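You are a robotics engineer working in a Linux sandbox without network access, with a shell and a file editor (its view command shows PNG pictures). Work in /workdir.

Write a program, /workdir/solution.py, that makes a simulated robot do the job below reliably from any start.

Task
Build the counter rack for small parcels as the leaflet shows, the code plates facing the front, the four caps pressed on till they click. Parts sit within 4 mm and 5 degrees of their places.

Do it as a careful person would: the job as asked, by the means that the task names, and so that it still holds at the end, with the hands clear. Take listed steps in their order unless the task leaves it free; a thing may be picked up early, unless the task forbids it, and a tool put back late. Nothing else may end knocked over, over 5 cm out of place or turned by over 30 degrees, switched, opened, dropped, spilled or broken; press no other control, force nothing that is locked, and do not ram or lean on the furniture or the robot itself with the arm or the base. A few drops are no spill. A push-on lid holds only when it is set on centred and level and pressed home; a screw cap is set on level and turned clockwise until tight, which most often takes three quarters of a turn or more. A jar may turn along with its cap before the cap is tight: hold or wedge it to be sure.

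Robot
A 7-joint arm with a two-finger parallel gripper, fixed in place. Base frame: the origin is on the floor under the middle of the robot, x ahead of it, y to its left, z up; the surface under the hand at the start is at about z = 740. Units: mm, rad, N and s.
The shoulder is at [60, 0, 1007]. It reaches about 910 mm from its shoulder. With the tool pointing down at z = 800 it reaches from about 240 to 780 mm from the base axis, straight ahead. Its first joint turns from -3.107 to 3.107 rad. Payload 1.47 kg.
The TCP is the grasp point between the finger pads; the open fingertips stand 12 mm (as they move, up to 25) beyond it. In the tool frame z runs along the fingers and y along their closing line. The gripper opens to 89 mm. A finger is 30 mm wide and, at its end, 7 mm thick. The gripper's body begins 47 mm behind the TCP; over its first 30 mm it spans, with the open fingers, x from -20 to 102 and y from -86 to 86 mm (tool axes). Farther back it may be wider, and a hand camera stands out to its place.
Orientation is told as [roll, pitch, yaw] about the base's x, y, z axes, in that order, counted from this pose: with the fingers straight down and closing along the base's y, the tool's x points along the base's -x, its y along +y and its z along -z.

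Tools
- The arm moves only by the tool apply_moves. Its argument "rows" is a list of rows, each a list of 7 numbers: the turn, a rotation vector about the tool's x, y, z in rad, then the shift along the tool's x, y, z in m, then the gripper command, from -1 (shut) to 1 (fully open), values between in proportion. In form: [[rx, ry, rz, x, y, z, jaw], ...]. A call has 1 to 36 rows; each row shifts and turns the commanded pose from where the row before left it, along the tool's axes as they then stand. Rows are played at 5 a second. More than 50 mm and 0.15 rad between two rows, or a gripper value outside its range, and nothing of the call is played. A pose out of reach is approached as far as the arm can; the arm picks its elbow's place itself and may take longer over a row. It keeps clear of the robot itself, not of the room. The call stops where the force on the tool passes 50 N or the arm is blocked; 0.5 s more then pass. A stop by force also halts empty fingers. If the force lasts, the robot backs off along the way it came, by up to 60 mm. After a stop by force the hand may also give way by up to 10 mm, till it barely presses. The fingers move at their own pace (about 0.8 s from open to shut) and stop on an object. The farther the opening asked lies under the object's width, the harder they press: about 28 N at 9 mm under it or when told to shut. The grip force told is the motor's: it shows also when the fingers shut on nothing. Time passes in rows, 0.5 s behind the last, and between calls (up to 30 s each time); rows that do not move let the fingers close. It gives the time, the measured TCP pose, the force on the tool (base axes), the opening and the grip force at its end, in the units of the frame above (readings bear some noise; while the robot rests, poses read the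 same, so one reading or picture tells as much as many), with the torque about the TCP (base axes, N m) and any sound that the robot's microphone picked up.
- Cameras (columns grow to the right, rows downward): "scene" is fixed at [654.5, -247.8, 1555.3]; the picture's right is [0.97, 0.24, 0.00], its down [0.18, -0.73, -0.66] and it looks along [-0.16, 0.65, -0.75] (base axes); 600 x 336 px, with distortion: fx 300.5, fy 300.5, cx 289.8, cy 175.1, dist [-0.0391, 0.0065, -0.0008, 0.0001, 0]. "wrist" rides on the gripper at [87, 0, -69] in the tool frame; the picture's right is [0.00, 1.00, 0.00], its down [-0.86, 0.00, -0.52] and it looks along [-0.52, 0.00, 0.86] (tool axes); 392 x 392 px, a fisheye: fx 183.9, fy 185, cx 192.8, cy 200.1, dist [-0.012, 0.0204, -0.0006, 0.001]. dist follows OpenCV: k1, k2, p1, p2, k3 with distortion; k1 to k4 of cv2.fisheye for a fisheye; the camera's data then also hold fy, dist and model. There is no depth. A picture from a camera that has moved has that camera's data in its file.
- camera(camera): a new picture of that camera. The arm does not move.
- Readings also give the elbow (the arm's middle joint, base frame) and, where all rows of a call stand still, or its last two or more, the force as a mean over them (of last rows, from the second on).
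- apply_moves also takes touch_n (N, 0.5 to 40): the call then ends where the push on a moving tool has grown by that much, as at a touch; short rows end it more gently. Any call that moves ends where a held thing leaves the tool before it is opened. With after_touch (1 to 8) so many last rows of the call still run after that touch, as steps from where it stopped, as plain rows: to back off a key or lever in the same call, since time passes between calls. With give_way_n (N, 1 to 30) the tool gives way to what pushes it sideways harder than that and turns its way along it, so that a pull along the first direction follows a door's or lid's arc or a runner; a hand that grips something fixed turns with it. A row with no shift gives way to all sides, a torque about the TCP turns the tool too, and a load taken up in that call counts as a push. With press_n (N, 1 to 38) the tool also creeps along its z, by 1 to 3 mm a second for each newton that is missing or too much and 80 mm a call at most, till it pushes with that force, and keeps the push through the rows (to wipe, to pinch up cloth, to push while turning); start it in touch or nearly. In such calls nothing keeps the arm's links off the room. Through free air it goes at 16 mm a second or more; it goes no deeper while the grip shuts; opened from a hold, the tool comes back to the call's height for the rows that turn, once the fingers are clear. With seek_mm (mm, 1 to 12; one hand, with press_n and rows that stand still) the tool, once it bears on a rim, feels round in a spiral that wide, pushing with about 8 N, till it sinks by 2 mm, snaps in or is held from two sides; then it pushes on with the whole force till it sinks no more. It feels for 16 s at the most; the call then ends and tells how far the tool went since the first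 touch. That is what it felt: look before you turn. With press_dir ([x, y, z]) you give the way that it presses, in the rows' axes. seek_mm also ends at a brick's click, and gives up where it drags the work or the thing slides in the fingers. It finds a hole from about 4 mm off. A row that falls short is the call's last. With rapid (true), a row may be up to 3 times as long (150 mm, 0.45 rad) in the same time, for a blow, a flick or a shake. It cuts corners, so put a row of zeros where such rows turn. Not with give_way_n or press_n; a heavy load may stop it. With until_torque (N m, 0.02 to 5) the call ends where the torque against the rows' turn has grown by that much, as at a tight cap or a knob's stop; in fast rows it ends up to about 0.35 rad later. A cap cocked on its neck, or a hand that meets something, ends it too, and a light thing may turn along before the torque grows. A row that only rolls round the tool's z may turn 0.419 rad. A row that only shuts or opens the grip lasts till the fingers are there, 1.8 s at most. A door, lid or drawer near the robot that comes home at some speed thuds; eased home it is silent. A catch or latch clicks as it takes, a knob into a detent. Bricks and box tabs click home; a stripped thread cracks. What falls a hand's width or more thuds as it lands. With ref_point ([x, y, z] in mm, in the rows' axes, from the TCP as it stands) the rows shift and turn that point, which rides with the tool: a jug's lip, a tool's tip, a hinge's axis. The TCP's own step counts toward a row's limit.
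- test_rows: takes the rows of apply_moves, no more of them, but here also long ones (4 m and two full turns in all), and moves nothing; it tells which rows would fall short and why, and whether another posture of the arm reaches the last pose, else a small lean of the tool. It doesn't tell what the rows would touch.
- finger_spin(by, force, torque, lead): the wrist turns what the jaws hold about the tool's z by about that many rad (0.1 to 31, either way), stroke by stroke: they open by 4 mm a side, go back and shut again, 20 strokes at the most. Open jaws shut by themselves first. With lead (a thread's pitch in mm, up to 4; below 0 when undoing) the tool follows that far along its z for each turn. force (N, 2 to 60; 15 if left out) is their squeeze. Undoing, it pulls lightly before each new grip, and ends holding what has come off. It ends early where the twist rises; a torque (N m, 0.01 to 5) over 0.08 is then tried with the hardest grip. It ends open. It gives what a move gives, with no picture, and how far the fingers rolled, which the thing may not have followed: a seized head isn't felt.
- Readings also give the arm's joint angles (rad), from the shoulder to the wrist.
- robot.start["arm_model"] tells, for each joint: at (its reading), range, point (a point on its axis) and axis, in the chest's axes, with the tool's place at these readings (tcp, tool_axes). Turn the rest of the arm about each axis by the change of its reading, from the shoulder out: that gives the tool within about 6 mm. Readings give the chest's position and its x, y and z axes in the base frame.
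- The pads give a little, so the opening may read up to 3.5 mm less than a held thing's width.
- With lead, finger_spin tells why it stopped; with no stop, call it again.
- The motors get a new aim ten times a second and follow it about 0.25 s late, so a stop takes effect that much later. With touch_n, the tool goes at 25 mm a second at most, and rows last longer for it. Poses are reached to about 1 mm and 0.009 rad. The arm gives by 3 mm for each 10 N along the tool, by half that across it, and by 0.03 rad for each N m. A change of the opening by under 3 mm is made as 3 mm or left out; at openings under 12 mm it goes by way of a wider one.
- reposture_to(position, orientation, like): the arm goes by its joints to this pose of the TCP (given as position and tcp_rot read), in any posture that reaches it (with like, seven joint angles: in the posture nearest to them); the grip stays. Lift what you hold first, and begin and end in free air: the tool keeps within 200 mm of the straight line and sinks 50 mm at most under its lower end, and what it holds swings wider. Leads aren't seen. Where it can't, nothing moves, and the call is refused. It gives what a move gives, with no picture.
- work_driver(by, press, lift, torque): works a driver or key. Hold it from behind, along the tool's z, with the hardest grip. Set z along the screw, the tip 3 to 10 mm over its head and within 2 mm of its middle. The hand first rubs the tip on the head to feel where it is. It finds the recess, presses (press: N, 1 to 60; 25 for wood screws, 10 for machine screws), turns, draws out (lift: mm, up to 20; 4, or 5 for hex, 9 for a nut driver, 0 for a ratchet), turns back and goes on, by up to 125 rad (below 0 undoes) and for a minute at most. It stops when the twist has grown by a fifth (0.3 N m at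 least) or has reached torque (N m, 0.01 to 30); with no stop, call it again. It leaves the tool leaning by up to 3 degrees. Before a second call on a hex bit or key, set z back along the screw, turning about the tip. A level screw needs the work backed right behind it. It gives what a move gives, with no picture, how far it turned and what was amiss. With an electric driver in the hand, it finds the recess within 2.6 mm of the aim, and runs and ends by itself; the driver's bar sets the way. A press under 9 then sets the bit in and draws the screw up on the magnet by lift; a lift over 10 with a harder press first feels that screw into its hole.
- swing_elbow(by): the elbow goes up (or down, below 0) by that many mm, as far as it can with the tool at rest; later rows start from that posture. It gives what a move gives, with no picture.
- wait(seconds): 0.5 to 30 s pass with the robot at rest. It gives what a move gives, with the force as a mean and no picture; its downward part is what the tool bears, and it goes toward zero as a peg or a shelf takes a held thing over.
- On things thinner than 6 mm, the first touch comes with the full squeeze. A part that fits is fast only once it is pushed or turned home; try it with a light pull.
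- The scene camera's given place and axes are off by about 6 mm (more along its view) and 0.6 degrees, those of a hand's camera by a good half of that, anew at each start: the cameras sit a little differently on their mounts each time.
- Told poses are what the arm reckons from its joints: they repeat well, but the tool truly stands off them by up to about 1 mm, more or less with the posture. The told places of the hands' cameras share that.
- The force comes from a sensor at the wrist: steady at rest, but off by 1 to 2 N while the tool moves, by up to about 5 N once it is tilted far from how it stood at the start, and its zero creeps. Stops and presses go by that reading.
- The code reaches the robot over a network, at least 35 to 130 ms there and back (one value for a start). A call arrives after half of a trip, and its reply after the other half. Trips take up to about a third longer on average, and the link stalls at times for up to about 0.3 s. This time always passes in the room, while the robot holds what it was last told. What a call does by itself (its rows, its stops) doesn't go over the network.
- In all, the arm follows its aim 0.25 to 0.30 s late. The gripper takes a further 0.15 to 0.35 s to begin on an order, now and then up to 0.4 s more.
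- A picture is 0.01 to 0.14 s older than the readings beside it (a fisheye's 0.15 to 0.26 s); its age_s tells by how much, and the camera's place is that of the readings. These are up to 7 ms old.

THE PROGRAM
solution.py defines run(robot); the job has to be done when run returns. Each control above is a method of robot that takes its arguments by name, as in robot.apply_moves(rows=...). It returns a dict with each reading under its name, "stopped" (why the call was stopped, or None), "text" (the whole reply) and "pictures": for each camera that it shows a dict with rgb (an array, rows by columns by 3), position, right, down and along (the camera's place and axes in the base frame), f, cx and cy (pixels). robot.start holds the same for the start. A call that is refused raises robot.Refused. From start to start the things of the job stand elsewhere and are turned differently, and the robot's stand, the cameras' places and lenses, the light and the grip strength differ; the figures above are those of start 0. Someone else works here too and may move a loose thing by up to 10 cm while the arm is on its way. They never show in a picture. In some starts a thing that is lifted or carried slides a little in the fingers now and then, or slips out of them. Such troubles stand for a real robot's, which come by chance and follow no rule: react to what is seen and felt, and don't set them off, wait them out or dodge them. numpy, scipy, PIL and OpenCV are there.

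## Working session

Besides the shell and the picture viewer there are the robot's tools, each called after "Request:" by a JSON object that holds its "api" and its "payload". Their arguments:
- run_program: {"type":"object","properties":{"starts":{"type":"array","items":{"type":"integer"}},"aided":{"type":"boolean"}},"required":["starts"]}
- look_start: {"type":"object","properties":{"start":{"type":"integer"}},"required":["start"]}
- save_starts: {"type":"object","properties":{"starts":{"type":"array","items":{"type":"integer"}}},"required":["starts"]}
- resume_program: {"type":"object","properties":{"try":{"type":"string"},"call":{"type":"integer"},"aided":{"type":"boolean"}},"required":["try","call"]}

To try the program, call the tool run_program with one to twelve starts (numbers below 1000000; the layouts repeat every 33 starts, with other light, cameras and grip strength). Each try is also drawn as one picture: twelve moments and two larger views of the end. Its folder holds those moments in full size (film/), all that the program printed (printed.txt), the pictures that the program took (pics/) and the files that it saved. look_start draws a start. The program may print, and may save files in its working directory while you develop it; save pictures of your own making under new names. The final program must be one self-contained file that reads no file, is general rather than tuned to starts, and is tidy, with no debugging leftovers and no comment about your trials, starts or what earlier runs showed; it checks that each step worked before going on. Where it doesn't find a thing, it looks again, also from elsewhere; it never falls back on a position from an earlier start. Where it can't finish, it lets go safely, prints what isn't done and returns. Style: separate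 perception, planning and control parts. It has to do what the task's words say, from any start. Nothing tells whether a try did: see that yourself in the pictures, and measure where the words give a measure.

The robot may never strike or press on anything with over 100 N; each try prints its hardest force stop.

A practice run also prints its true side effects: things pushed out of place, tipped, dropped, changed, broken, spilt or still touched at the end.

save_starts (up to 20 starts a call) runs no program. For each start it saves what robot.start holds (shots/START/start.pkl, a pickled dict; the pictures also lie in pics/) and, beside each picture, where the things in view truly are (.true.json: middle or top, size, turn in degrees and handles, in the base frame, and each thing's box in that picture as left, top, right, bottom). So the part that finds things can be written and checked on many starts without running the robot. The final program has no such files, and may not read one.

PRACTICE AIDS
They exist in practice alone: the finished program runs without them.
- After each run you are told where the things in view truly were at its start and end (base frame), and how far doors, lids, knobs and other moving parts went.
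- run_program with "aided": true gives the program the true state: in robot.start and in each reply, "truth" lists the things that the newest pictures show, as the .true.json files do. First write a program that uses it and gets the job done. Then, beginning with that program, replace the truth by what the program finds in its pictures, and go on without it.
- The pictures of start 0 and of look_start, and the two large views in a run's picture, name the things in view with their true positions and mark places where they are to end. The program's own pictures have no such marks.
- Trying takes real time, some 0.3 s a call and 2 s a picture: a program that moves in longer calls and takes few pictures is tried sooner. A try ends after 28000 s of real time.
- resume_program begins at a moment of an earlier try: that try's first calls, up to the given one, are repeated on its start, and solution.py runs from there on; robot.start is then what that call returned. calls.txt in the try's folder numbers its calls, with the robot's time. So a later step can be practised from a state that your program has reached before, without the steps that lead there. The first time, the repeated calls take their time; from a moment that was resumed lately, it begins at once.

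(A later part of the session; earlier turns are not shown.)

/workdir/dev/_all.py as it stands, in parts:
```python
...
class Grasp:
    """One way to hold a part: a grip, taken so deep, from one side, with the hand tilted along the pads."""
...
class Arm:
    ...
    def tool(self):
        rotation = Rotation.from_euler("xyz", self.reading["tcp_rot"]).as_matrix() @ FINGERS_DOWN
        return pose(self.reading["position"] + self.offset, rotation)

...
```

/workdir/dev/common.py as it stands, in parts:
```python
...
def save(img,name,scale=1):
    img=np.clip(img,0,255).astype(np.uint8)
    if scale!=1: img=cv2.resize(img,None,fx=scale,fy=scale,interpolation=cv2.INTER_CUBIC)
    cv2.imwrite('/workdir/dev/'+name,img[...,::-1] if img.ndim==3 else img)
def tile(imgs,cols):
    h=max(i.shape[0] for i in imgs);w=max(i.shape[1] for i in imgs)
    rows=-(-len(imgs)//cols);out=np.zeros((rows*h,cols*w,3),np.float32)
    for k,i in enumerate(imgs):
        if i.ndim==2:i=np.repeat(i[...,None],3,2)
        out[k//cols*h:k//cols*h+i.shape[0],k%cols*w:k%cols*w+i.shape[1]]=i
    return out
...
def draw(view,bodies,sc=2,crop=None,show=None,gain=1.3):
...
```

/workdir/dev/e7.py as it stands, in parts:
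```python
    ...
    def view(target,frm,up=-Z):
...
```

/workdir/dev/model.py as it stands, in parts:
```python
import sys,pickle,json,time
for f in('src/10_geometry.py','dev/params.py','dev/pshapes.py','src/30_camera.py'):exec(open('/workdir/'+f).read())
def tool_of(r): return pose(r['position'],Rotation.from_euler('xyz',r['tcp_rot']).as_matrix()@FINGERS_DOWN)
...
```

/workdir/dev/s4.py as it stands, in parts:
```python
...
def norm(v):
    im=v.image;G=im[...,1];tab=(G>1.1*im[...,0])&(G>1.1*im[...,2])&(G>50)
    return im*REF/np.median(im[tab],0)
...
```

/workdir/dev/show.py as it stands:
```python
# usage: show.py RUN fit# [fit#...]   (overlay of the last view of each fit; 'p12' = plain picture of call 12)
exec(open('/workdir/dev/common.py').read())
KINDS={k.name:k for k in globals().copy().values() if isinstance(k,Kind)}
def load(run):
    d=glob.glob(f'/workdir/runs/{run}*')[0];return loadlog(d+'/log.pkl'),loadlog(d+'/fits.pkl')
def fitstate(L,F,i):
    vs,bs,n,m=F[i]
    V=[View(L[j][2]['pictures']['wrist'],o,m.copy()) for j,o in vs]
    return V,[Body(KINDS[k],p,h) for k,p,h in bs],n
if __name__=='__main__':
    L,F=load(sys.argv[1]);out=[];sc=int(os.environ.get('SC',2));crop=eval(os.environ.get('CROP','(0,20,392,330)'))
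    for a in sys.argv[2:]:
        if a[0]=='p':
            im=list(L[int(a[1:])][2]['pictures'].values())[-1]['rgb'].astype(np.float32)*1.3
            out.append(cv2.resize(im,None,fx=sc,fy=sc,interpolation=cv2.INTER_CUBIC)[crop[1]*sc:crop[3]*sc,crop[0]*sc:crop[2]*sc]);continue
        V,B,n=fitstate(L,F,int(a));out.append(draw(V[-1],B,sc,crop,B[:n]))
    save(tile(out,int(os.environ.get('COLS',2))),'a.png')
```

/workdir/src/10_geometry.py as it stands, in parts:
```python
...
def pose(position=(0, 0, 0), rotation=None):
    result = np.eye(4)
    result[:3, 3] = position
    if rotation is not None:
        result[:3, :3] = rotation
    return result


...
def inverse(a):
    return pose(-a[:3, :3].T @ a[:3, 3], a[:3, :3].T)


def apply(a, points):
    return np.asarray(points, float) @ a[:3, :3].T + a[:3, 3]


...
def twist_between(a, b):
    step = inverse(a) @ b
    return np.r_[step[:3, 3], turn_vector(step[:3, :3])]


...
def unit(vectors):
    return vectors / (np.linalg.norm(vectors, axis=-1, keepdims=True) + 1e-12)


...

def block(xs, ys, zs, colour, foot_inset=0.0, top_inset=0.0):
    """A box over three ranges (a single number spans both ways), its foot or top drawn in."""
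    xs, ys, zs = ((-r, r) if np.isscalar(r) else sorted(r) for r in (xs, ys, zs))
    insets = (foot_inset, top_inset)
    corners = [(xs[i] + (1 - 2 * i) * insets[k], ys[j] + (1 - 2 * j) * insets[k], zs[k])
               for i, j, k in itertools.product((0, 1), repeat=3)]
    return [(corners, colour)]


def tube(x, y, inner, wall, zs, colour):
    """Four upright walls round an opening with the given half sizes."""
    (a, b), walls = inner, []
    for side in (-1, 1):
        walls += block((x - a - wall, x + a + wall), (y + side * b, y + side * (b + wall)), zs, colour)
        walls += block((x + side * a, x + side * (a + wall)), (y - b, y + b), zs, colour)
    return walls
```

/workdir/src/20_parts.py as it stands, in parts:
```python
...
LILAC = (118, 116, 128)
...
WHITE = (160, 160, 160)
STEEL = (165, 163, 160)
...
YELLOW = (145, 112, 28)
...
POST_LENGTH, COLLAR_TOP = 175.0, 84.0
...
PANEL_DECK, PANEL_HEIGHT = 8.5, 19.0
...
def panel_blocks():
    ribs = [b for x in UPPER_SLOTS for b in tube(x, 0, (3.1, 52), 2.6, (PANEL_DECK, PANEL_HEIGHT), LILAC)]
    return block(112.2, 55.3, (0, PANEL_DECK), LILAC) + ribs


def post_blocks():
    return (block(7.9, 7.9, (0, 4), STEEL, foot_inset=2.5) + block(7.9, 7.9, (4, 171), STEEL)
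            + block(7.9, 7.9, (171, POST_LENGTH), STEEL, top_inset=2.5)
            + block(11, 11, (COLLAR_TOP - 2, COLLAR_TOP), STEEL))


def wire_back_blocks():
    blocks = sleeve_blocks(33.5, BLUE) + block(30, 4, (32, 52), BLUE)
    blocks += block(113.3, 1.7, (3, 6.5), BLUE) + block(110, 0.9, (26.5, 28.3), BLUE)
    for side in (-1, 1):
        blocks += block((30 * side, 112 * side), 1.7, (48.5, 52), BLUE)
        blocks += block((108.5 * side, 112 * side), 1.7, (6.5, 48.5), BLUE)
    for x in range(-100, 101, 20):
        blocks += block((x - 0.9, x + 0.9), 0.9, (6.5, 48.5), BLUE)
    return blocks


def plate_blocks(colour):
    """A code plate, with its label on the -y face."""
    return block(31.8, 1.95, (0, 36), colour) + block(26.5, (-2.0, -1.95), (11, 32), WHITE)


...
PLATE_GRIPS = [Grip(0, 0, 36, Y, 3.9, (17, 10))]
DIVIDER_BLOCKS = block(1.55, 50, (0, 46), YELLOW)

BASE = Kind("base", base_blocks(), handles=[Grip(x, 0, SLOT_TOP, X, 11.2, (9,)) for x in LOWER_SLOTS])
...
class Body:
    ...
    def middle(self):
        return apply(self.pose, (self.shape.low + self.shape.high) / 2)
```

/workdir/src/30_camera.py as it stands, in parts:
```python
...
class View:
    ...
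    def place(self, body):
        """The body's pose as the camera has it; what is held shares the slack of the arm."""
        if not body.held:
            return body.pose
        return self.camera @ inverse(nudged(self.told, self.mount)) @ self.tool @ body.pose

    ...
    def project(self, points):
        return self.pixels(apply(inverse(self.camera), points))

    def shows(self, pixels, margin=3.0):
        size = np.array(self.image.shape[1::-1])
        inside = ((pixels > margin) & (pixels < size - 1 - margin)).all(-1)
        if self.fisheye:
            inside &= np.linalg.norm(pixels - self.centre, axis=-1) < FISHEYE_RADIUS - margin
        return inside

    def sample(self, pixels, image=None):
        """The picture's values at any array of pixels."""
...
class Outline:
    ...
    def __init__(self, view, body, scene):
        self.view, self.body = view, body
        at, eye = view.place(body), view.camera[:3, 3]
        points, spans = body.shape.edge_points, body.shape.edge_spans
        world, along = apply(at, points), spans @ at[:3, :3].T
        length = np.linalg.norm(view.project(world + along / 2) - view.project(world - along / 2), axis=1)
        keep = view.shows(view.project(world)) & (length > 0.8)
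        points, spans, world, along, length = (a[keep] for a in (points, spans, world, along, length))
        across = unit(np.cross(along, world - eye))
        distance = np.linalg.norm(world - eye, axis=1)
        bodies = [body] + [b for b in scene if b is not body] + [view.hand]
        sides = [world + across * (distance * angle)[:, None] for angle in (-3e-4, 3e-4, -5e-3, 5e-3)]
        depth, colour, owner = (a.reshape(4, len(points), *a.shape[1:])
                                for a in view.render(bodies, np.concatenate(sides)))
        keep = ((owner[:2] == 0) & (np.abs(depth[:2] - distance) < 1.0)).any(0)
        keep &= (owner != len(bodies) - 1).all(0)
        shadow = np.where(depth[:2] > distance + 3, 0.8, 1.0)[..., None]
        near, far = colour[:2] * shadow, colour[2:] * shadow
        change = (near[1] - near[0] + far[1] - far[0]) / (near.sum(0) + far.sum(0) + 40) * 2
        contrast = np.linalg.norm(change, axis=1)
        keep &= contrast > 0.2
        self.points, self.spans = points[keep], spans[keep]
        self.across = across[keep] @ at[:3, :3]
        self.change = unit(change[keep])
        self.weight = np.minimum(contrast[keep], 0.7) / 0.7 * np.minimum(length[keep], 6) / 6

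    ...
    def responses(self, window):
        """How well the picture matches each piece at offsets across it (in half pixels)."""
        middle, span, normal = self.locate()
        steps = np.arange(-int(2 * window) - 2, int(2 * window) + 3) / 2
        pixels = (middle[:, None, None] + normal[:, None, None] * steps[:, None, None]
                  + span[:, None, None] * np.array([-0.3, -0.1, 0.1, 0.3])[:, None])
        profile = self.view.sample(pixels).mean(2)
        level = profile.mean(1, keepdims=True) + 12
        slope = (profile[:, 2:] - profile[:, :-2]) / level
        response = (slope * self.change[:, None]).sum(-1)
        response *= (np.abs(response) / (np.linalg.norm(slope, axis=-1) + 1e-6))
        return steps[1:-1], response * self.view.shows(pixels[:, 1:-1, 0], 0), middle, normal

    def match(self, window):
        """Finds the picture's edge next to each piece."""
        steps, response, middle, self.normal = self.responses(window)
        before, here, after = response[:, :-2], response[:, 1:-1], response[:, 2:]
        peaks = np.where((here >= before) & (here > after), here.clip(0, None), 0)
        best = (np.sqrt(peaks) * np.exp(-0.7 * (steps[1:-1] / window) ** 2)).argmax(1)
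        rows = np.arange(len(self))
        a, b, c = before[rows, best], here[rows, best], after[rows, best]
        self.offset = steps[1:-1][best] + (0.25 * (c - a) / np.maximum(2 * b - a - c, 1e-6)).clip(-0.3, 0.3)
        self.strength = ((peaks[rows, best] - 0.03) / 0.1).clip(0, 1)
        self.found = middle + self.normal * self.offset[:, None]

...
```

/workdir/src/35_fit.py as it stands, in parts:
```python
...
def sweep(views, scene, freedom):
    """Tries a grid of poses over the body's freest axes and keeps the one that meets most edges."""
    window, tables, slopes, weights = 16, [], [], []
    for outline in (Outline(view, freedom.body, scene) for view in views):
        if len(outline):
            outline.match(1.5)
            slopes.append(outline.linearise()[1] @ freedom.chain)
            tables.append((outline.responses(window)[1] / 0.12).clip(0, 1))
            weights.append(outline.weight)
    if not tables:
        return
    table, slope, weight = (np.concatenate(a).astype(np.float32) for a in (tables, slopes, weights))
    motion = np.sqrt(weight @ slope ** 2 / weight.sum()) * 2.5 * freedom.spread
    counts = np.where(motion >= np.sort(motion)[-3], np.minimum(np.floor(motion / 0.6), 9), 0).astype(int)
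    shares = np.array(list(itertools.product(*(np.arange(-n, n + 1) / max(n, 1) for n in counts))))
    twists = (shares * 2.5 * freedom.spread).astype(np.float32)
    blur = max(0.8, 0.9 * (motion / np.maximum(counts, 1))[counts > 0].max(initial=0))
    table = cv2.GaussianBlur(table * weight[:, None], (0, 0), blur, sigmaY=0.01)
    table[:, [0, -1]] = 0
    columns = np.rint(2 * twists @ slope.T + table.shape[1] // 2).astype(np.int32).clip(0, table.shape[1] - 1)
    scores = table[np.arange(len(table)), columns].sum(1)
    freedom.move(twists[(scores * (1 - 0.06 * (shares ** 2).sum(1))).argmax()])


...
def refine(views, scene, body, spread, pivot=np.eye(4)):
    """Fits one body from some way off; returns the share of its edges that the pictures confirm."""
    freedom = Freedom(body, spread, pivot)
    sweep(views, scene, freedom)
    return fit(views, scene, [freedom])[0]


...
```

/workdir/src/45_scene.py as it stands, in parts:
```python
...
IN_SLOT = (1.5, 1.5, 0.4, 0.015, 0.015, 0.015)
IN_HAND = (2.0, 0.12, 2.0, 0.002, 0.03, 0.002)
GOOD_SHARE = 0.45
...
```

View /workdir/dev/a.png

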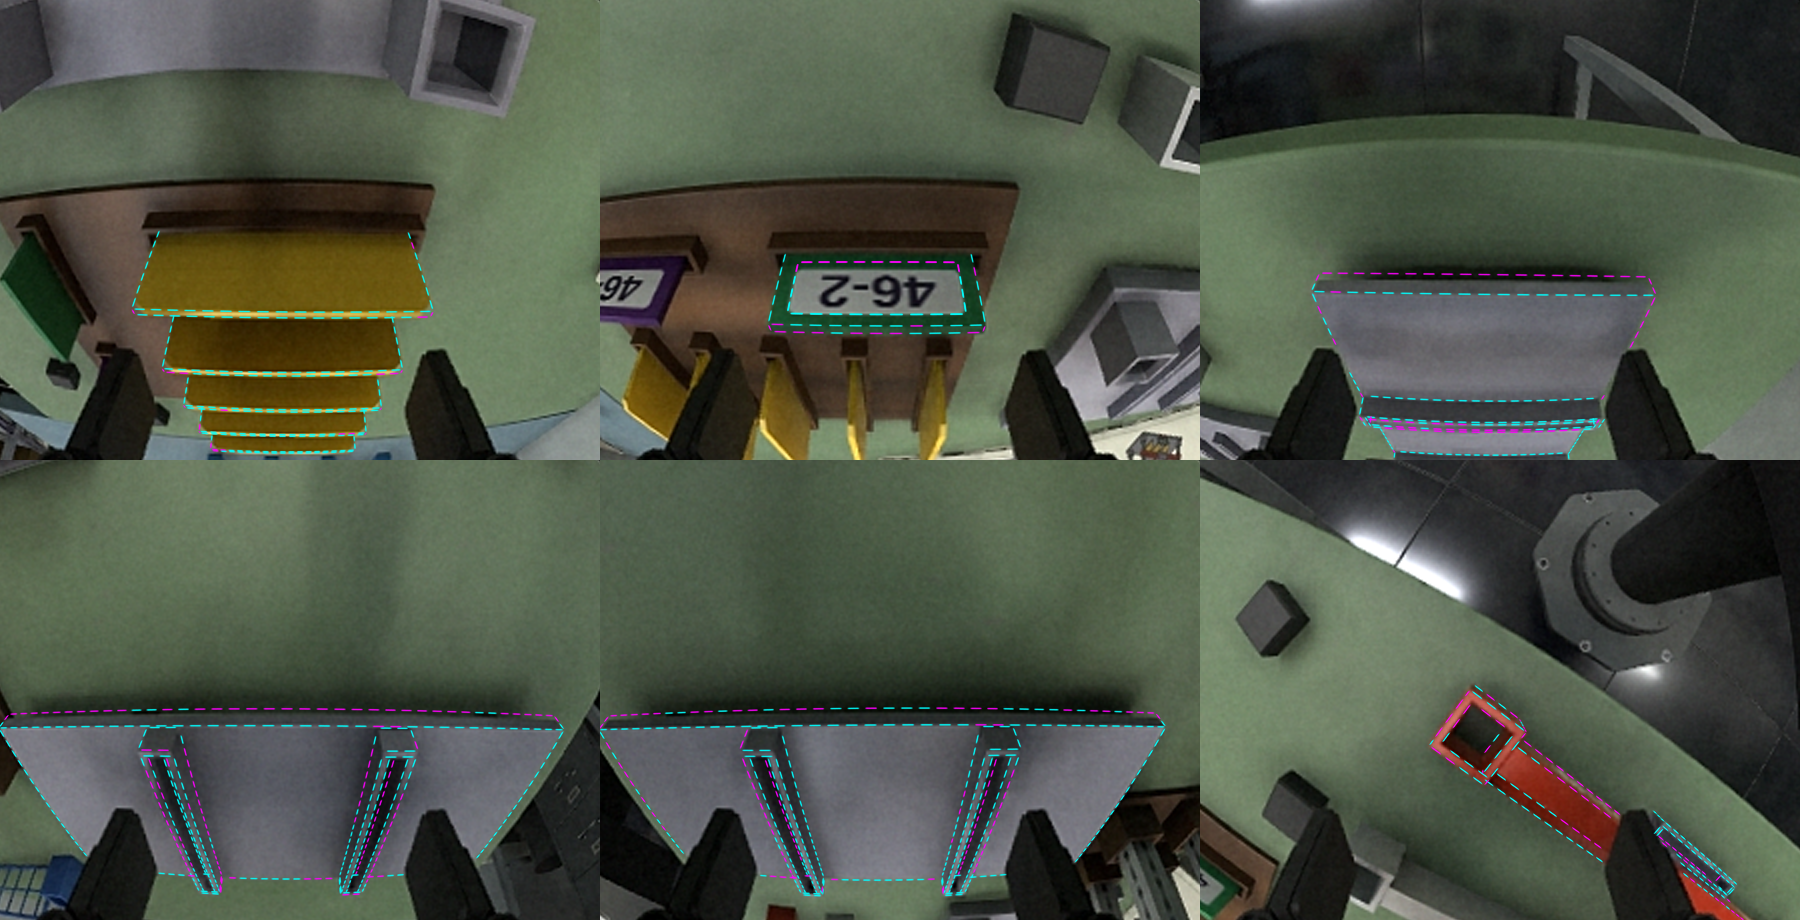

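```bash
cd /workdir; python - <<'EOF'
s=open('src/10_geometry.py').read()
s=s.replace('''def block(xs, ys, zs, colour, foot_inset=0.0, top_inset=0.0):
    """A box over three ranges (a single number spans both ways), its foot or top drawn in."""''','''def block(xs, ys, zs, colour, foot_inset=(0, 0), top_inset=(0, 0)):
    """A box over three ranges (a single number spans both ways), its foot or top drawn in along x and y."""''')
s=s.replace("(xs[i] + (1 - 2 * i) * insets[k], ys[j] + (1 - 2 * j) * insets[k], zs[k])","(xs[i] + (1 - 2 * i) * insets[k][0], ys[j] + (1 - 2 * j) * insets[k][1], zs[k])")
s=s.replace('''def tube(''','''def bevelled(x, y, height, colour, inset):
    """An upright box whose foot and top are both drawn in."""
    rise = max(inset)
    return (block(x, y, (0, rise), colour, foot_inset=inset) + block(x, y, (rise, height - rise), colour)
            + block(x, y, (height - rise, height), colour, top_inset=inset))


def tube(''')
open('src/10_geometry.py','w').write(s)
s=open('src/20_parts.py').read()
a=s.index('def post_blocks');b=s.index('def wire_back_blocks')
s=s[:a]+'''def post_blocks():
    return bevelled(7.9, 7.9, POST_LENGTH, STEEL, (3, 3)) + block(11, 11, (COLLAR_TOP - 2, COLLAR_TOP), STEEL)


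'''+s[b:]
s=s.replace("DIVIDER_BLOCKS = block(1.55, 50, (0, 46), YELLOW)\n","").replace("DIVIDER_BLOCKS","bevelled(1.5, 50, 46, YELLOW, (0, 3.8))")
s=s.replace("block(31.8, 1.95, (0, 36), colour) + block(26.5, (-2.0, -1.95), (11, 32), WHITE)","bevelled(32, 1.95, 36, colour, (1.8, 0)) + block(26.5, (-2.0, -1.95), (14, 32), WHITE)")
s=s.replace("block(112.2, 55.3, (0, PANEL_DECK), LILAC)","block(112.2, 55.3, (0, 3), LILAC, foot_inset=(3, 3)) + block(112.2, 55.3, (3, PANEL_DECK), LILAC)")
open('src/20_parts.py','w').write(s)
s=open('src/30_camera.py').read()
s=s.replace('''        self.change = unit(change[keep])
''','''        self.change = change[keep]
''')
a=s.index('        steps = np.arange(-int(2 * window) - 2');b=s.index('    def match(self')
s=s[:a]+'''        steps = np.arange(-int(2 * window) - 4, int(2 * window) + 5) / 2
        pixels = (middle[:, None, None] + normal[:, None, None] * steps[:, None, None]
                  + span[:, None, None] * np.array([-0.3, -0.1, 0.1, 0.3])[:, None])
        profile = self.view.sample(pixels).mean(2)
        slope = (profile[:, 4:-2] - profile[:, 2:-4]) / (profile.mean(1, keepdims=True) + 12)
        response = (slope * unit(self.change)[:, None]).sum(-1)
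        response *= np.abs(response) / (np.linalg.norm(slope, axis=-1) + 1e-6)
        hue = self.change - self.change.mean(1, keepdims=True)
        vivid = np.linalg.norm(hue, axis=1, keepdims=True) + 1e-6
        jump = 2 * (profile[:, 6:] - profile[:, :-6]) / (profile[:, 6:] + profile[:, :-6] + 20)
        wrong_hue = 1 - ((jump * hue[:, None]).sum(-1) / (0.4 * vivid ** 2)).clip(0, 1)
        response *= 1 - wrong_hue * ((vivid - 0.25) / 0.15).clip(0, 1)
        return steps[3:-3], response * self.view.shows(pixels[:, 3:-3, 0], 0), middle, normal

'''+s[b:]
open('src/30_camera.py','w').write(s)
s=open('src/35_fit.py').read()
s=s.replace("(scores * (1 - 0.06 * (shares ** 2).sum(1))).argmax()","(scores - 0.2 * (shares ** 2).sum(1)).argmax()")
open('src/35_fit.py','w').write(s)
s=open('src/45_scene.py').read()
s=s.replace("IN_HAND = (2.0, 0.12, 2.0, 0.002, 0.03, 0.002)","IN_HAND = (2.0, 0.3, 2.0, 0.003, 0.03, 0.003)")
open('src/45_scene.py','w').write(s)
EOF
cat > dev/z3.py <<'EOF'
exec(open('/workdir/dev/show.py').read().split("if __name__")[0])
L,F=load('012');out=[]
for i in (2,4,8,10,12,16):
    V,B,n=fitstate(L,F,i);b=B[0]
    g=Grasp(b.kind.grips[0],b.kind.grips[0].depths[0],0,0)
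    if (g.tool@b.pose)[0,0]<0:g=Grasp(b.kind.grips[0],b.kind.grips[0].depths[0],np.pi,0)
    b.pose=inverse(g.tool);s=refine(V,B,b,IN_HAND,g.pads)
    t=twist_between(inverse(g.tool)@g.pads,b.pose@g.pads);print(i,round(s,2),t[:3],np.degrees(t[3:]))
    out.append(draw(V[0],B,3,(140,60,250,330),[b]))
    # finger symmetry
    v=V[0];res=[]
    for P in ((15,0,18),(15,0,5),(18,0,-20)):
        c=v.project(apply(v.place(v.hand),np.array(P,float)));d=np.arange(-45,45.1,.25)
        pr=v.sample(np.stack([c[0]+d,c[1]+0*d],-1)).mean(1);gr=np.gradient(pr)
        l=d[:150][gr[:150].argmin()];r=d[-150:][gr[-150:].argmax()];res.append((l,r,(l+r)/2))
    print('    fingers',res)
save(tile(out,6),'a.png')
EOF
python dev/z3.py | sed 's/np.float64//g'
```

```text
2 0.79 [-0.73  0.19 -0.37] [0.   0.96 0.04]
    fingers [((-13.25), (14.5), (0.625)), ((-24.25), (24.75), (0.25)), ((-33.25), (36.0), (1.375))]
4 0.57 [-1.13  0.11 -0.65] [-0.02 -0.02  0.02]
    fingers [((-13.5), (14.5), (0.5)), ((-24.25), (24.75), (0.25)), ((-33.25), (35.75), (1.25))]
8 0.59 [-0.04 -0.25 -1.66] [-0.05  0.19 -0.04]
    fingers [((-36.5), (34.5), (-1.0)), ((-33.25), (24.75), (-4.25)), ((-32.25), (18.75), (-6.75))]
10 0.54 [ 0.23 -0.38 -1.05] [ 0.02  1.11 -0.1 ]
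    fingers [((-12.5), (13.5), (0.5)), ((-23.25), (24.75), (0.75)), ((-32.0), (19.0), (-6.5))]
12 0.52 [ 1.76 -0.3   0.37] [ 0.01 -0.18 -0.1 ]
    fingers [((-12.5), (12.5), (0.0)), ((-23.25), (25.0), (0.875)), ((-32.25), (18.75), (-6.75))]
16 0.56 [ 1.75 -0.26  0.36] [-0.01 -0.28 -0.08]
    fingers [((-12.5), (13.75), (0.625)), ((-23.25), (23.75), (0.25)), ((-32.0), (18.0), (-7.0))]
```

View /workdir/dev/a.png

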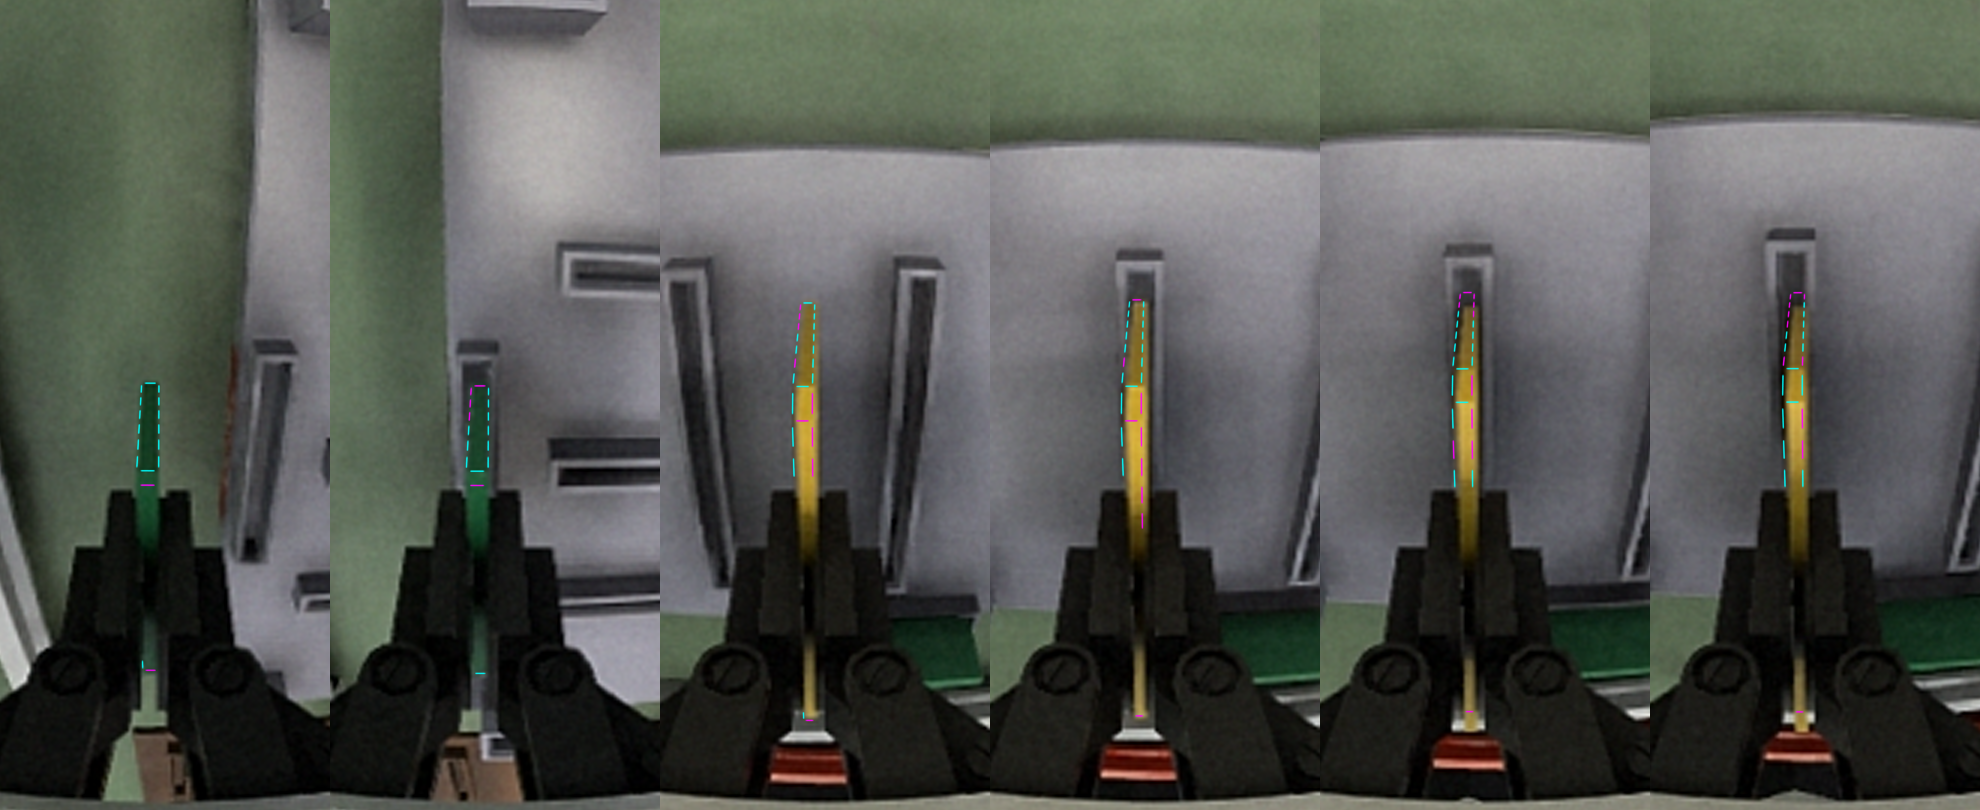

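```bash
cd /workdir && ls . src dev runs && wc -l src/* && cat dev/mk.sh && cat src/10_geometry* src/20_parts*
```

```text
.:
dev
pics
runs
shots
solution.py
src
start0

dev:
_all.py
a.png
b.png
c.png
common.py
d.png
dbg.py
e.png
e1.py
e2.py
e3.py
e4.py
e5.py
e6.py
e7.py
fit1.pkl
fit1.py
fit2.pkl
fit2.py
lib.py
m.py
m2.py
mk.sh
model.py
p1.py
params.py
pshapes.py
rec.py
s1.py
s2.py
s3.py
s4.py
s5.py
s6.py
show.py
v1.py
v2.py
v3.py
z1.py
z2.py
z3.py

runs:
003_start27
004_start0
005_start0
006_start0
007_start0
008_start0
009_start1
009_start11
009_start12
009_start13
009_start19
009_start22
009_start25
009_start27
009_start28
009_start3
009_start30
009_start6
010_start0
011_start0
012_start0
013_start0

src:
10_geometry.py
20_parts.py
30_camera.py
35_fit.py
40_search.py
45_scene.py
50_kinematics.py
55_steps.py
60_planner.py
70_arm.py
80_job.py
  168 src/10_geometry.py
  180 src/20_parts.py
  179 src/30_camera.py
   93 src/35_fit.py
  100 src/40_search.py
   71 src/45_scene.py
   59 src/50_kinematics.py
   49 src/55_steps.py
  173 src/60_planner.py
   86 src/70_arm.py
  209 src/80_job.py
 1367 total
#!/bin/bash
# usage: mk.sh [extra dev files]
cd /workdir; cat src/*.py "$@" > solution.py
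"""Builds the counter rack: finds each part in the pictures, picks it up and fits it in its place.

Lengths are in mm, angles in rad, forces in N; a pose is a 4 x 4 matrix.
"""
import copy
import functools
import itertools

import cv2
import numpy as np
from scipy.spatial.transform import Rotation

# ======================================================================================
# Geometry
# ======================================================================================

TABLE_Z = 740.0
X, Y, Z = np.eye(3)
FINGERS_DOWN = np.diag([-1.0, 1.0, -1.0])


def turn(vector):
    return Rotation.from_rotvec(vector).as_matrix()


def turn_vector(rotation):
    return Rotation.from_matrix(rotation).as_rotvec()


def pose(position=(0, 0, 0), rotation=None):
    result = np.eye(4)
    result[:3, 3] = position
    if rotation is not None:
        result[:3, :3] = rotation
    return result


def flat_pose(x, y, z, yaw=0.0):
    return pose((x, y, z), turn(Z * yaw))


def inverse(a):
    return pose(-a[:3, :3].T @ a[:3, 3], a[:3, :3].T)


def apply(a, points):
    return np.asarray(points, float) @ a[:3, :3].T + a[:3, 3]


def shifted(a, shift):
    """The pose moved by a shift in the axes of its parent frame."""
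    return pose(a[:3, 3] + shift, a[:3, :3])


def nudged(a, twist):
    """The pose moved by (shift, turn) in its own axes."""
    return a @ pose(twist[:3], turn(twist[3:]))


def twist_between(a, b):
    step = inverse(a) @ b
    return np.r_[step[:3, 3], turn_vector(step[:3, :3])]


def gap(a, b):
    """Distance and angle between two poses."""
    twist = twist_between(a, b)
    return np.linalg.norm(twist[:3]), np.linalg.norm(twist[3:])


def between(a, b, share):
    return nudged(a, twist_between(a, b) * share)


def yaw_of(a):
    return np.arctan2(a[1, 0], a[0, 0])


def lean_of(a):
    return np.arccos(np.clip(a[2, 2], -1, 1))


def unit(vectors):
    return vectors / (np.linalg.norm(vectors, axis=-1, keepdims=True) + 1e-12)


class Shape:
    """A solid made of six-sided blocks, with its edges cut into short pieces."""

    FACES = np.array([(0, 1, 2), (4, 6, 5), (0, 4, 1), (2, 3, 6), (0, 2, 4), (1, 5, 3)])
    EDGES = [(a, a | bit) for a in range(8) for bit in (1, 2, 4) if not a & bit]

    def __init__(self, blocks, piece=6.0):
        self.blocks = blocks
        self.corners = np.array([corners for corners, _ in blocks], float)
        self.colours = np.array([colour for _, colour in blocks], float)
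        a, b, c = (self.corners[:, self.FACES[:, i]] for i in range(3))
        self.normals = unit(np.cross(b - a, c - a))
        self.offsets = (self.normals * a).sum(-1)
        self.low = self.corners.min((0, 1))
        self.high = self.corners.max((0, 1))
        middles, spans = [], []
        for corners in self.corners:
            for i, j in self.EDGES:
                span = corners[j] - corners[i]
                count = int(np.ceil(np.linalg.norm(span) / piece - 1e-6))
                middles += [corners[i] + span * (k + 0.5) / count for k in range(count)]
                spans += [span / max(count, 1)] * count
        _, first = np.unique(np.round(middles, 2) + 0.0, axis=0, return_index=True)
        first = first[np.linalg.norm(np.array(spans)[first], axis=1) > 2.9]
        self.edge_points, self.edge_spans = np.array(middles)[first], np.array(spans)[first]

    def cast(self, origin, directions):
        """Depth, block and face of the first hit of each ray; the depth of a miss is infinite."""
        count = len(directions)
        depth, block, face = np.full(count, np.inf), np.zeros(count, int), np.zeros(count, int)
        with np.errstate(divide="ignore", invalid="ignore"):
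            a, b = (self.low - origin) / directions, (self.high - origin) / directions
            rays = np.flatnonzero(np.maximum(a, b).min(1) >= np.minimum(a, b).max(1).clip(0))
            if len(rays) == 0:
                return depth, block, face
            slope = np.einsum("bfk,rk->fbr", self.normals, directions[rays], optimize=True)
            reach = (self.offsets - self.normals @ origin).T[..., None] / slope
        entries = np.where(slope < 0, reach, -np.inf)
        entry, leave = entries.max(0), np.where(slope >= 0, reach, np.inf).min(0)
        entry[~((entry <= leave) & (entry > 0))] = np.inf
        first, index = entry.argmin(0), np.arange(len(rays))
        depth[rays], block[rays] = entry[first, index], first
        face[rays] = entries[:, first, index].argmax(0)
        return depth, block, face

    def skin(self):
        """Points all over the blocks' faces."""
        points = []
        for corners in self.corners:
            sides = corners[[4, 2, 1]] - corners[0]
            shares = [np.linspace(0, 1, int(length / 7) + 2) for length in np.linalg.norm(sides, axis=1)]
            grid = np.stack(np.meshgrid(*shares), -1).reshape(-1, 3)
            points.append(corners[0] + grid[((grid == 0) | (grid == 1)).any(1)] @ sides)
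        return np.concatenate(points)


def block(xs, ys, zs, colour, foot_inset=(0, 0), top_inset=(0, 0)):
    """A box over three ranges (a single number spans both ways), its foot or top drawn in along x and y."""
    xs, ys, zs = ((-r, r) if np.isscalar(r) else sorted(r) for r in (xs, ys, zs))
    insets = (foot_inset, top_inset)
    corners = [(xs[i] + (1 - 2 * i) * insets[k][0], ys[j] + (1 - 2 * j) * insets[k][1], zs[k])
               for i, j, k in itertools.product((0, 1), repeat=3)]
    return [(corners, colour)]


def bevelled(x, y, height, colour, inset):
    """An upright box whose foot and top are both drawn in."""
    rise = max(inset)
    return (block(x, y, (0, rise), colour, foot_inset=inset) + block(x, y, (rise, height - rise), colour)
            + block(x, y, (height - rise, height), colour, top_inset=inset))


def tube(x, y, inner, wall, zs, colour):
    """Four upright walls round an opening with the given half sizes."""
    (a, b), walls = inner, []
    for side in (-1, 1):
        walls += block((x - a - wall, x + a + wall), (y + side * b, y + side * (b + wall)), zs, colour)
        walls += block((x + side * a, x + side * (a + wall)), (y - b, y + b), zs, colour)
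    return walls



# ======================================================================================
# The kit and the hand. Each part has its origin in the middle of its foot, x along the rack,
# y towards the rack's back and z up, as it sits in the finished rack.
# ======================================================================================

TABLE = (92, 106, 86)
LILAC = (118, 116, 128)
RED = (137, 52, 43)
WHITE = (160, 160, 160)
STEEL = (165, 163, 160)
BLUE = (38, 56, 86)
YELLOW = (145, 112, 28)
GREEN = (66, 115, 80)
PURPLE = (78, 52, 95)
BROWN = (95, 79, 70)
CREAM = (185, 182, 164)
DARK = (54, 55, 55)

POST_X, POST_Y = 125.2, 62.2
CORNERS = list(itertools.product((-1, 1), repeat=2))
DECK, SOCKET_TOP, SLOT_TOP = 16.0, 44.0, 26.5
LOWER_SLOTS, UPPER_SLOTS = (-56.25, 0.0, 56.25), (-38.0, 38.0)
BASE_POCKET_Y, BEAM_POCKET_Y = -74.2, -12.2
POST_LENGTH, COLLAR_TOP = 175.0, 84.0
BEAM_HEIGHT, LEDGE_TOP, POCKET_FLOOR, POCKET_TOP = 26.0, 16.0, 2.0, 13.2
PANEL_DECK, PANEL_HEIGHT = 8.5, 19.0
CAP_DEPTH = 11.0
TRAY_DECK, TRAY_TOP, STAND_DECK, STAND_TOP = 5.0, 14.5, 6.0, 27.5
TRAY_SLOTS = (-80.0, -40.0, 0.0, 40.0, 80.0)
TRAY_POCKETS = ((-52.0, -115.3), (52.0, -115.3))
STAND_SOCKETS = [(26.0 * i, 28.0 * j) for i, j in CORNERS]
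MAX_OPENING = 89.0


def base_blocks():
    blocks = block(142, 82, (0, DECK - 0.4), LILAC)
    for i, j in CORNERS:
        blocks += tube(i * POST_X, j * POST_Y, (10.2, 10.2), 2.5, (DECK - 0.4, SOCKET_TOP), LILAC)
    for x in LOWER_SLOTS:
        blocks += tube(x, 0, (3.2, 52.2), 2.4, (DECK - 0.4, SLOT_TOP), LILAC)
    return blocks + tube(0, BASE_POCKET_Y, (33.6, 3.4), 2.0, (DECK - 0.4, 25.8), LILAC)


def sleeve_blocks(height, colour):
    return [b for x in (-POST_X, POST_X) for b in tube(x, 0, (8.9, 8.9), 3.0, (0, height), colour)]


def beam_blocks(colour):
    """A bar with a sleeve at each end and a ledge for the shelf on its +y side."""
    return (sleeve_blocks(BEAM_HEIGHT, colour) + block(113.3, 5.9, (0.2, BEAM_HEIGHT - 0.2), colour)
            + block(113.3, (5.9, 13), (12.5, LEDGE_TOP - 0.2), colour))


def front_beam_blocks():
    return beam_blocks(RED) + tube(0, BEAM_POCKET_Y, (33.7, 2.95), 2.0, (0.4, POCKET_TOP), LILAC)


def panel_blocks():
    ribs = [b for x in UPPER_SLOTS for b in tube(x, 0, (3.1, 52), 2.6, (PANEL_DECK, PANEL_HEIGHT), LILAC)]
    return block(112.2, 55.3, (0, 3), LILAC, foot_inset=(3, 3)) + block(112.2, 55.3, (3, PANEL_DECK), LILAC) + ribs


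def post_blocks():
    return bevelled(7.9, 7.9, POST_LENGTH, STEEL, (3, 3)) + block(11, 11, (COLLAR_TOP - 2, COLLAR_TOP), STEEL)


def wire_back_blocks():
    blocks = sleeve_blocks(33.5, BLUE) + block(30, 4, (32, 52), BLUE)
    blocks += block(113.3, 1.7, (3, 6.5), BLUE) + block(110, 0.9, (26.5, 28.3), BLUE)
    for side in (-1, 1):
        blocks += block((30 * side, 112 * side), 1.7, (48.5, 52), BLUE)
        blocks += block((108.5 * side, 112 * side), 1.7, (6.5, 48.5), BLUE)
    for x in range(-100, 101, 20):
        blocks += block((x - 0.9, x + 0.9), 0.9, (6.5, 48.5), BLUE)
    return blocks


def plate_blocks(colour):
    """A code plate, with its label on the -y face."""
    return bevelled(32, 1.95, 36, colour, (1.8, 0)) + block(26.5, (-2.0, -1.95), (14, 32), WHITE)


def tray_blocks():
    blocks = block(97.6, (-139.5, 60), (0, TRAY_DECK), BROWN)
    for x in TRAY_SLOTS:
        blocks += tube(x, 0, (3.6, 53.5), 2.2, (TRAY_DECK, TRAY_TOP), BROWN)
    for x, y in TRAY_POCKETS:
        blocks += tube(x, y, (35, 4.2), 2.2, (TRAY_DECK, TRAY_TOP), BROWN)
    return blocks


def stand_blocks():
    blocks = block(46, 48, (0, STAND_DECK), BROWN)
    for x, y in STAND_SOCKETS:
        blocks += tube(x, y, (10.7, 10.7), 3.3, (STAND_DECK, STAND_TOP), BROWN)
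    return blocks


def placed_blocks(blocks, places):
    return [(apply(at, corners), colour) for at in places for corners, colour in blocks]


def leaflet_blocks():
    strips = [b for z in range(0, 297, 27) for b in block(210, 1.5, (z, z + 27), CREAM)]
    return placed_blocks(strips, [pose(rotation=turn(X * -0.47))])


class Grip:
    """A place for the fingers: the top of the part there, with y along the closing line."""

    def __init__(self, x, y, z, across, width, depths):
        self.at = flat_pose(x, y, z, 0 if across is Y else np.pi / 2)
        self.width, self.depths = width, depths


class Kind:
    """A kind of thing: its shape, the turns that leave it the same, and where it can be gripped."""

    def __init__(self, name, blocks, turns=1, grips=(), handles=(), stencil=None, piece=6.0):
        self.name, self.shape, self.grips, self.handles = name, Shape(blocks, piece), grips, handles
        self.symmetries = [flat_pose(0, 0, 0, 2 * np.pi * k / turns) for k in range(turns)]
        self.stencil = stencil or [b for b in blocks if b[1] == blocks[0][1]]


BEAM_GRIPS = [Grip(x, 0, BEAM_HEIGHT, Y, 11.8, (8.5,)) for x in (0, -25, 25)]
PLATE_GRIPS = [Grip(0, 0, 36, Y, 3.9, (17, 10))]

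BASE = Kind("base", base_blocks(), handles=[Grip(x, 0, SLOT_TOP, X, 11.2, (9,)) for x in LOWER_SLOTS])
FRONT_BEAM = Kind("front beam", front_beam_blocks(), 1, BEAM_GRIPS)
REAR_BEAM = Kind("rear beam", beam_blocks(WHITE), 1, BEAM_GRIPS)
PANEL = Kind("shelf panel", panel_blocks(), 2, [Grip(x, 0, PANEL_HEIGHT, X, 11.4, (9,)) for x in UPPER_SLOTS])
POST = Kind("post", post_blocks(), 4, [Grip(0, 0, POST_LENGTH, across, 15.8, (34,)) for across in (X, Y)])
WIRE_BACK = Kind("wire back", wire_back_blocks(), 2, [Grip(x, 0, 52, Y, 8, (19,)) for x in (0, -15, 15)],
                 [Grip(x, 0, 33.5, Y, 23.8, (22,)) for x in (-POST_X, POST_X)])
DIVIDER = Kind("divider", bevelled(1.5, 50, 46, YELLOW, (0, 3.8)), 2, [Grip(0, y, 46, X, 3.1, (22,)) for y in (0, -20, 20)])
GREEN_PLATE = Kind("green code plate", plate_blocks(GREEN), 1, PLATE_GRIPS)
PURPLE_PLATE = Kind("purple code plate", plate_blocks(PURPLE), 1, PLATE_GRIPS)
CAP = Kind("cap", block(11.3, 11.3, (0, 14.3), DARK), 4, [Grip(0, 0, 14.3, across, 22.6, (11.5,)) for across in (X, Y)],
           piece=4.0)

TRAY = Kind("tray", tray_blocks(), stencil=block(97, (-139, -60), (0, 8), BROWN) + block(85, 52, (5, 50), YELLOW))
STAND = Kind("stand", stand_blocks(), 2, stencil=block(46, 48, (0, STAND_TOP), BROWN))
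LEAFLET = Kind("leaflet", leaflet_blocks(), piece=12.0,
               stencil=block(208, (0, 30), (0, 1), CREAM) + block(240, (-30, 0), (0, 1), TABLE)
               + block((215, 240), 30, (0, 1), TABLE) + block((-240, -215), 30, (0, 1), TABLE))
CONTENTS = {TRAY: [(DIVIDER, flat_pose(x, 0, TRAY_DECK)) for x in TRAY_SLOTS],
            STAND: [(POST, flat_pose(x, y, STAND_DECK)) for x, y in STAND_SOCKETS]}


def fingertip_reach(opening):
    """How far the fingertips stand beyond the TCP."""
    return np.interp(opening, (0, 30, 44, 67, MAX_OPENING), (25, 25, 24, 19.8, 12.5))


@functools.cache
def hand_shape(opening):
    """Fingers, links, body, camera and wrist in the tool frame."""
    tip, inner = fingertip_reach(opening), opening / 2
    blocks = (block(21, 52, (-77, -47), WHITE) + block(38, 54, (-150, -77), WHITE)
              + block(50, 50, (-290, -150), WHITE) + block((-58, -38), 30, (-135, -77), DARK)
              + block((72, 104), 22, (-105, -49), DARK) + block((38, 72), 10, (-135, -85), DARK))
    for side in (-1, 1):
        for near, far, thickness in ((0, 20, 7), (20, 36, 10), (36, 43, 13), (43, 56, 19)):
            blocks += block(15, (side * inner, side * (inner + thickness)), (tip - far, tip - near), DARK)
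        blocks += block(18, (side * inner, side * (inner + 34)), (-47, min(tip - 56, -44)), DARK)
        blocks += block(18, (side * 52, side * max(inner + 42, 66)), (-100, -47), DARK)
    return Shape(blocks, piece=8.0)


class Body:
    """A thing at a pose: in the base frame or, while it is held, in the tool frame."""

    def __init__(self, kind, at, held=False, shape=None):
        self.kind, self.shape, self.pose, self.held = kind, shape or kind.shape, at, held

    @property
    def middle(self):
        return apply(self.pose, (self.shape.low + self.shape.high) / 2)
```

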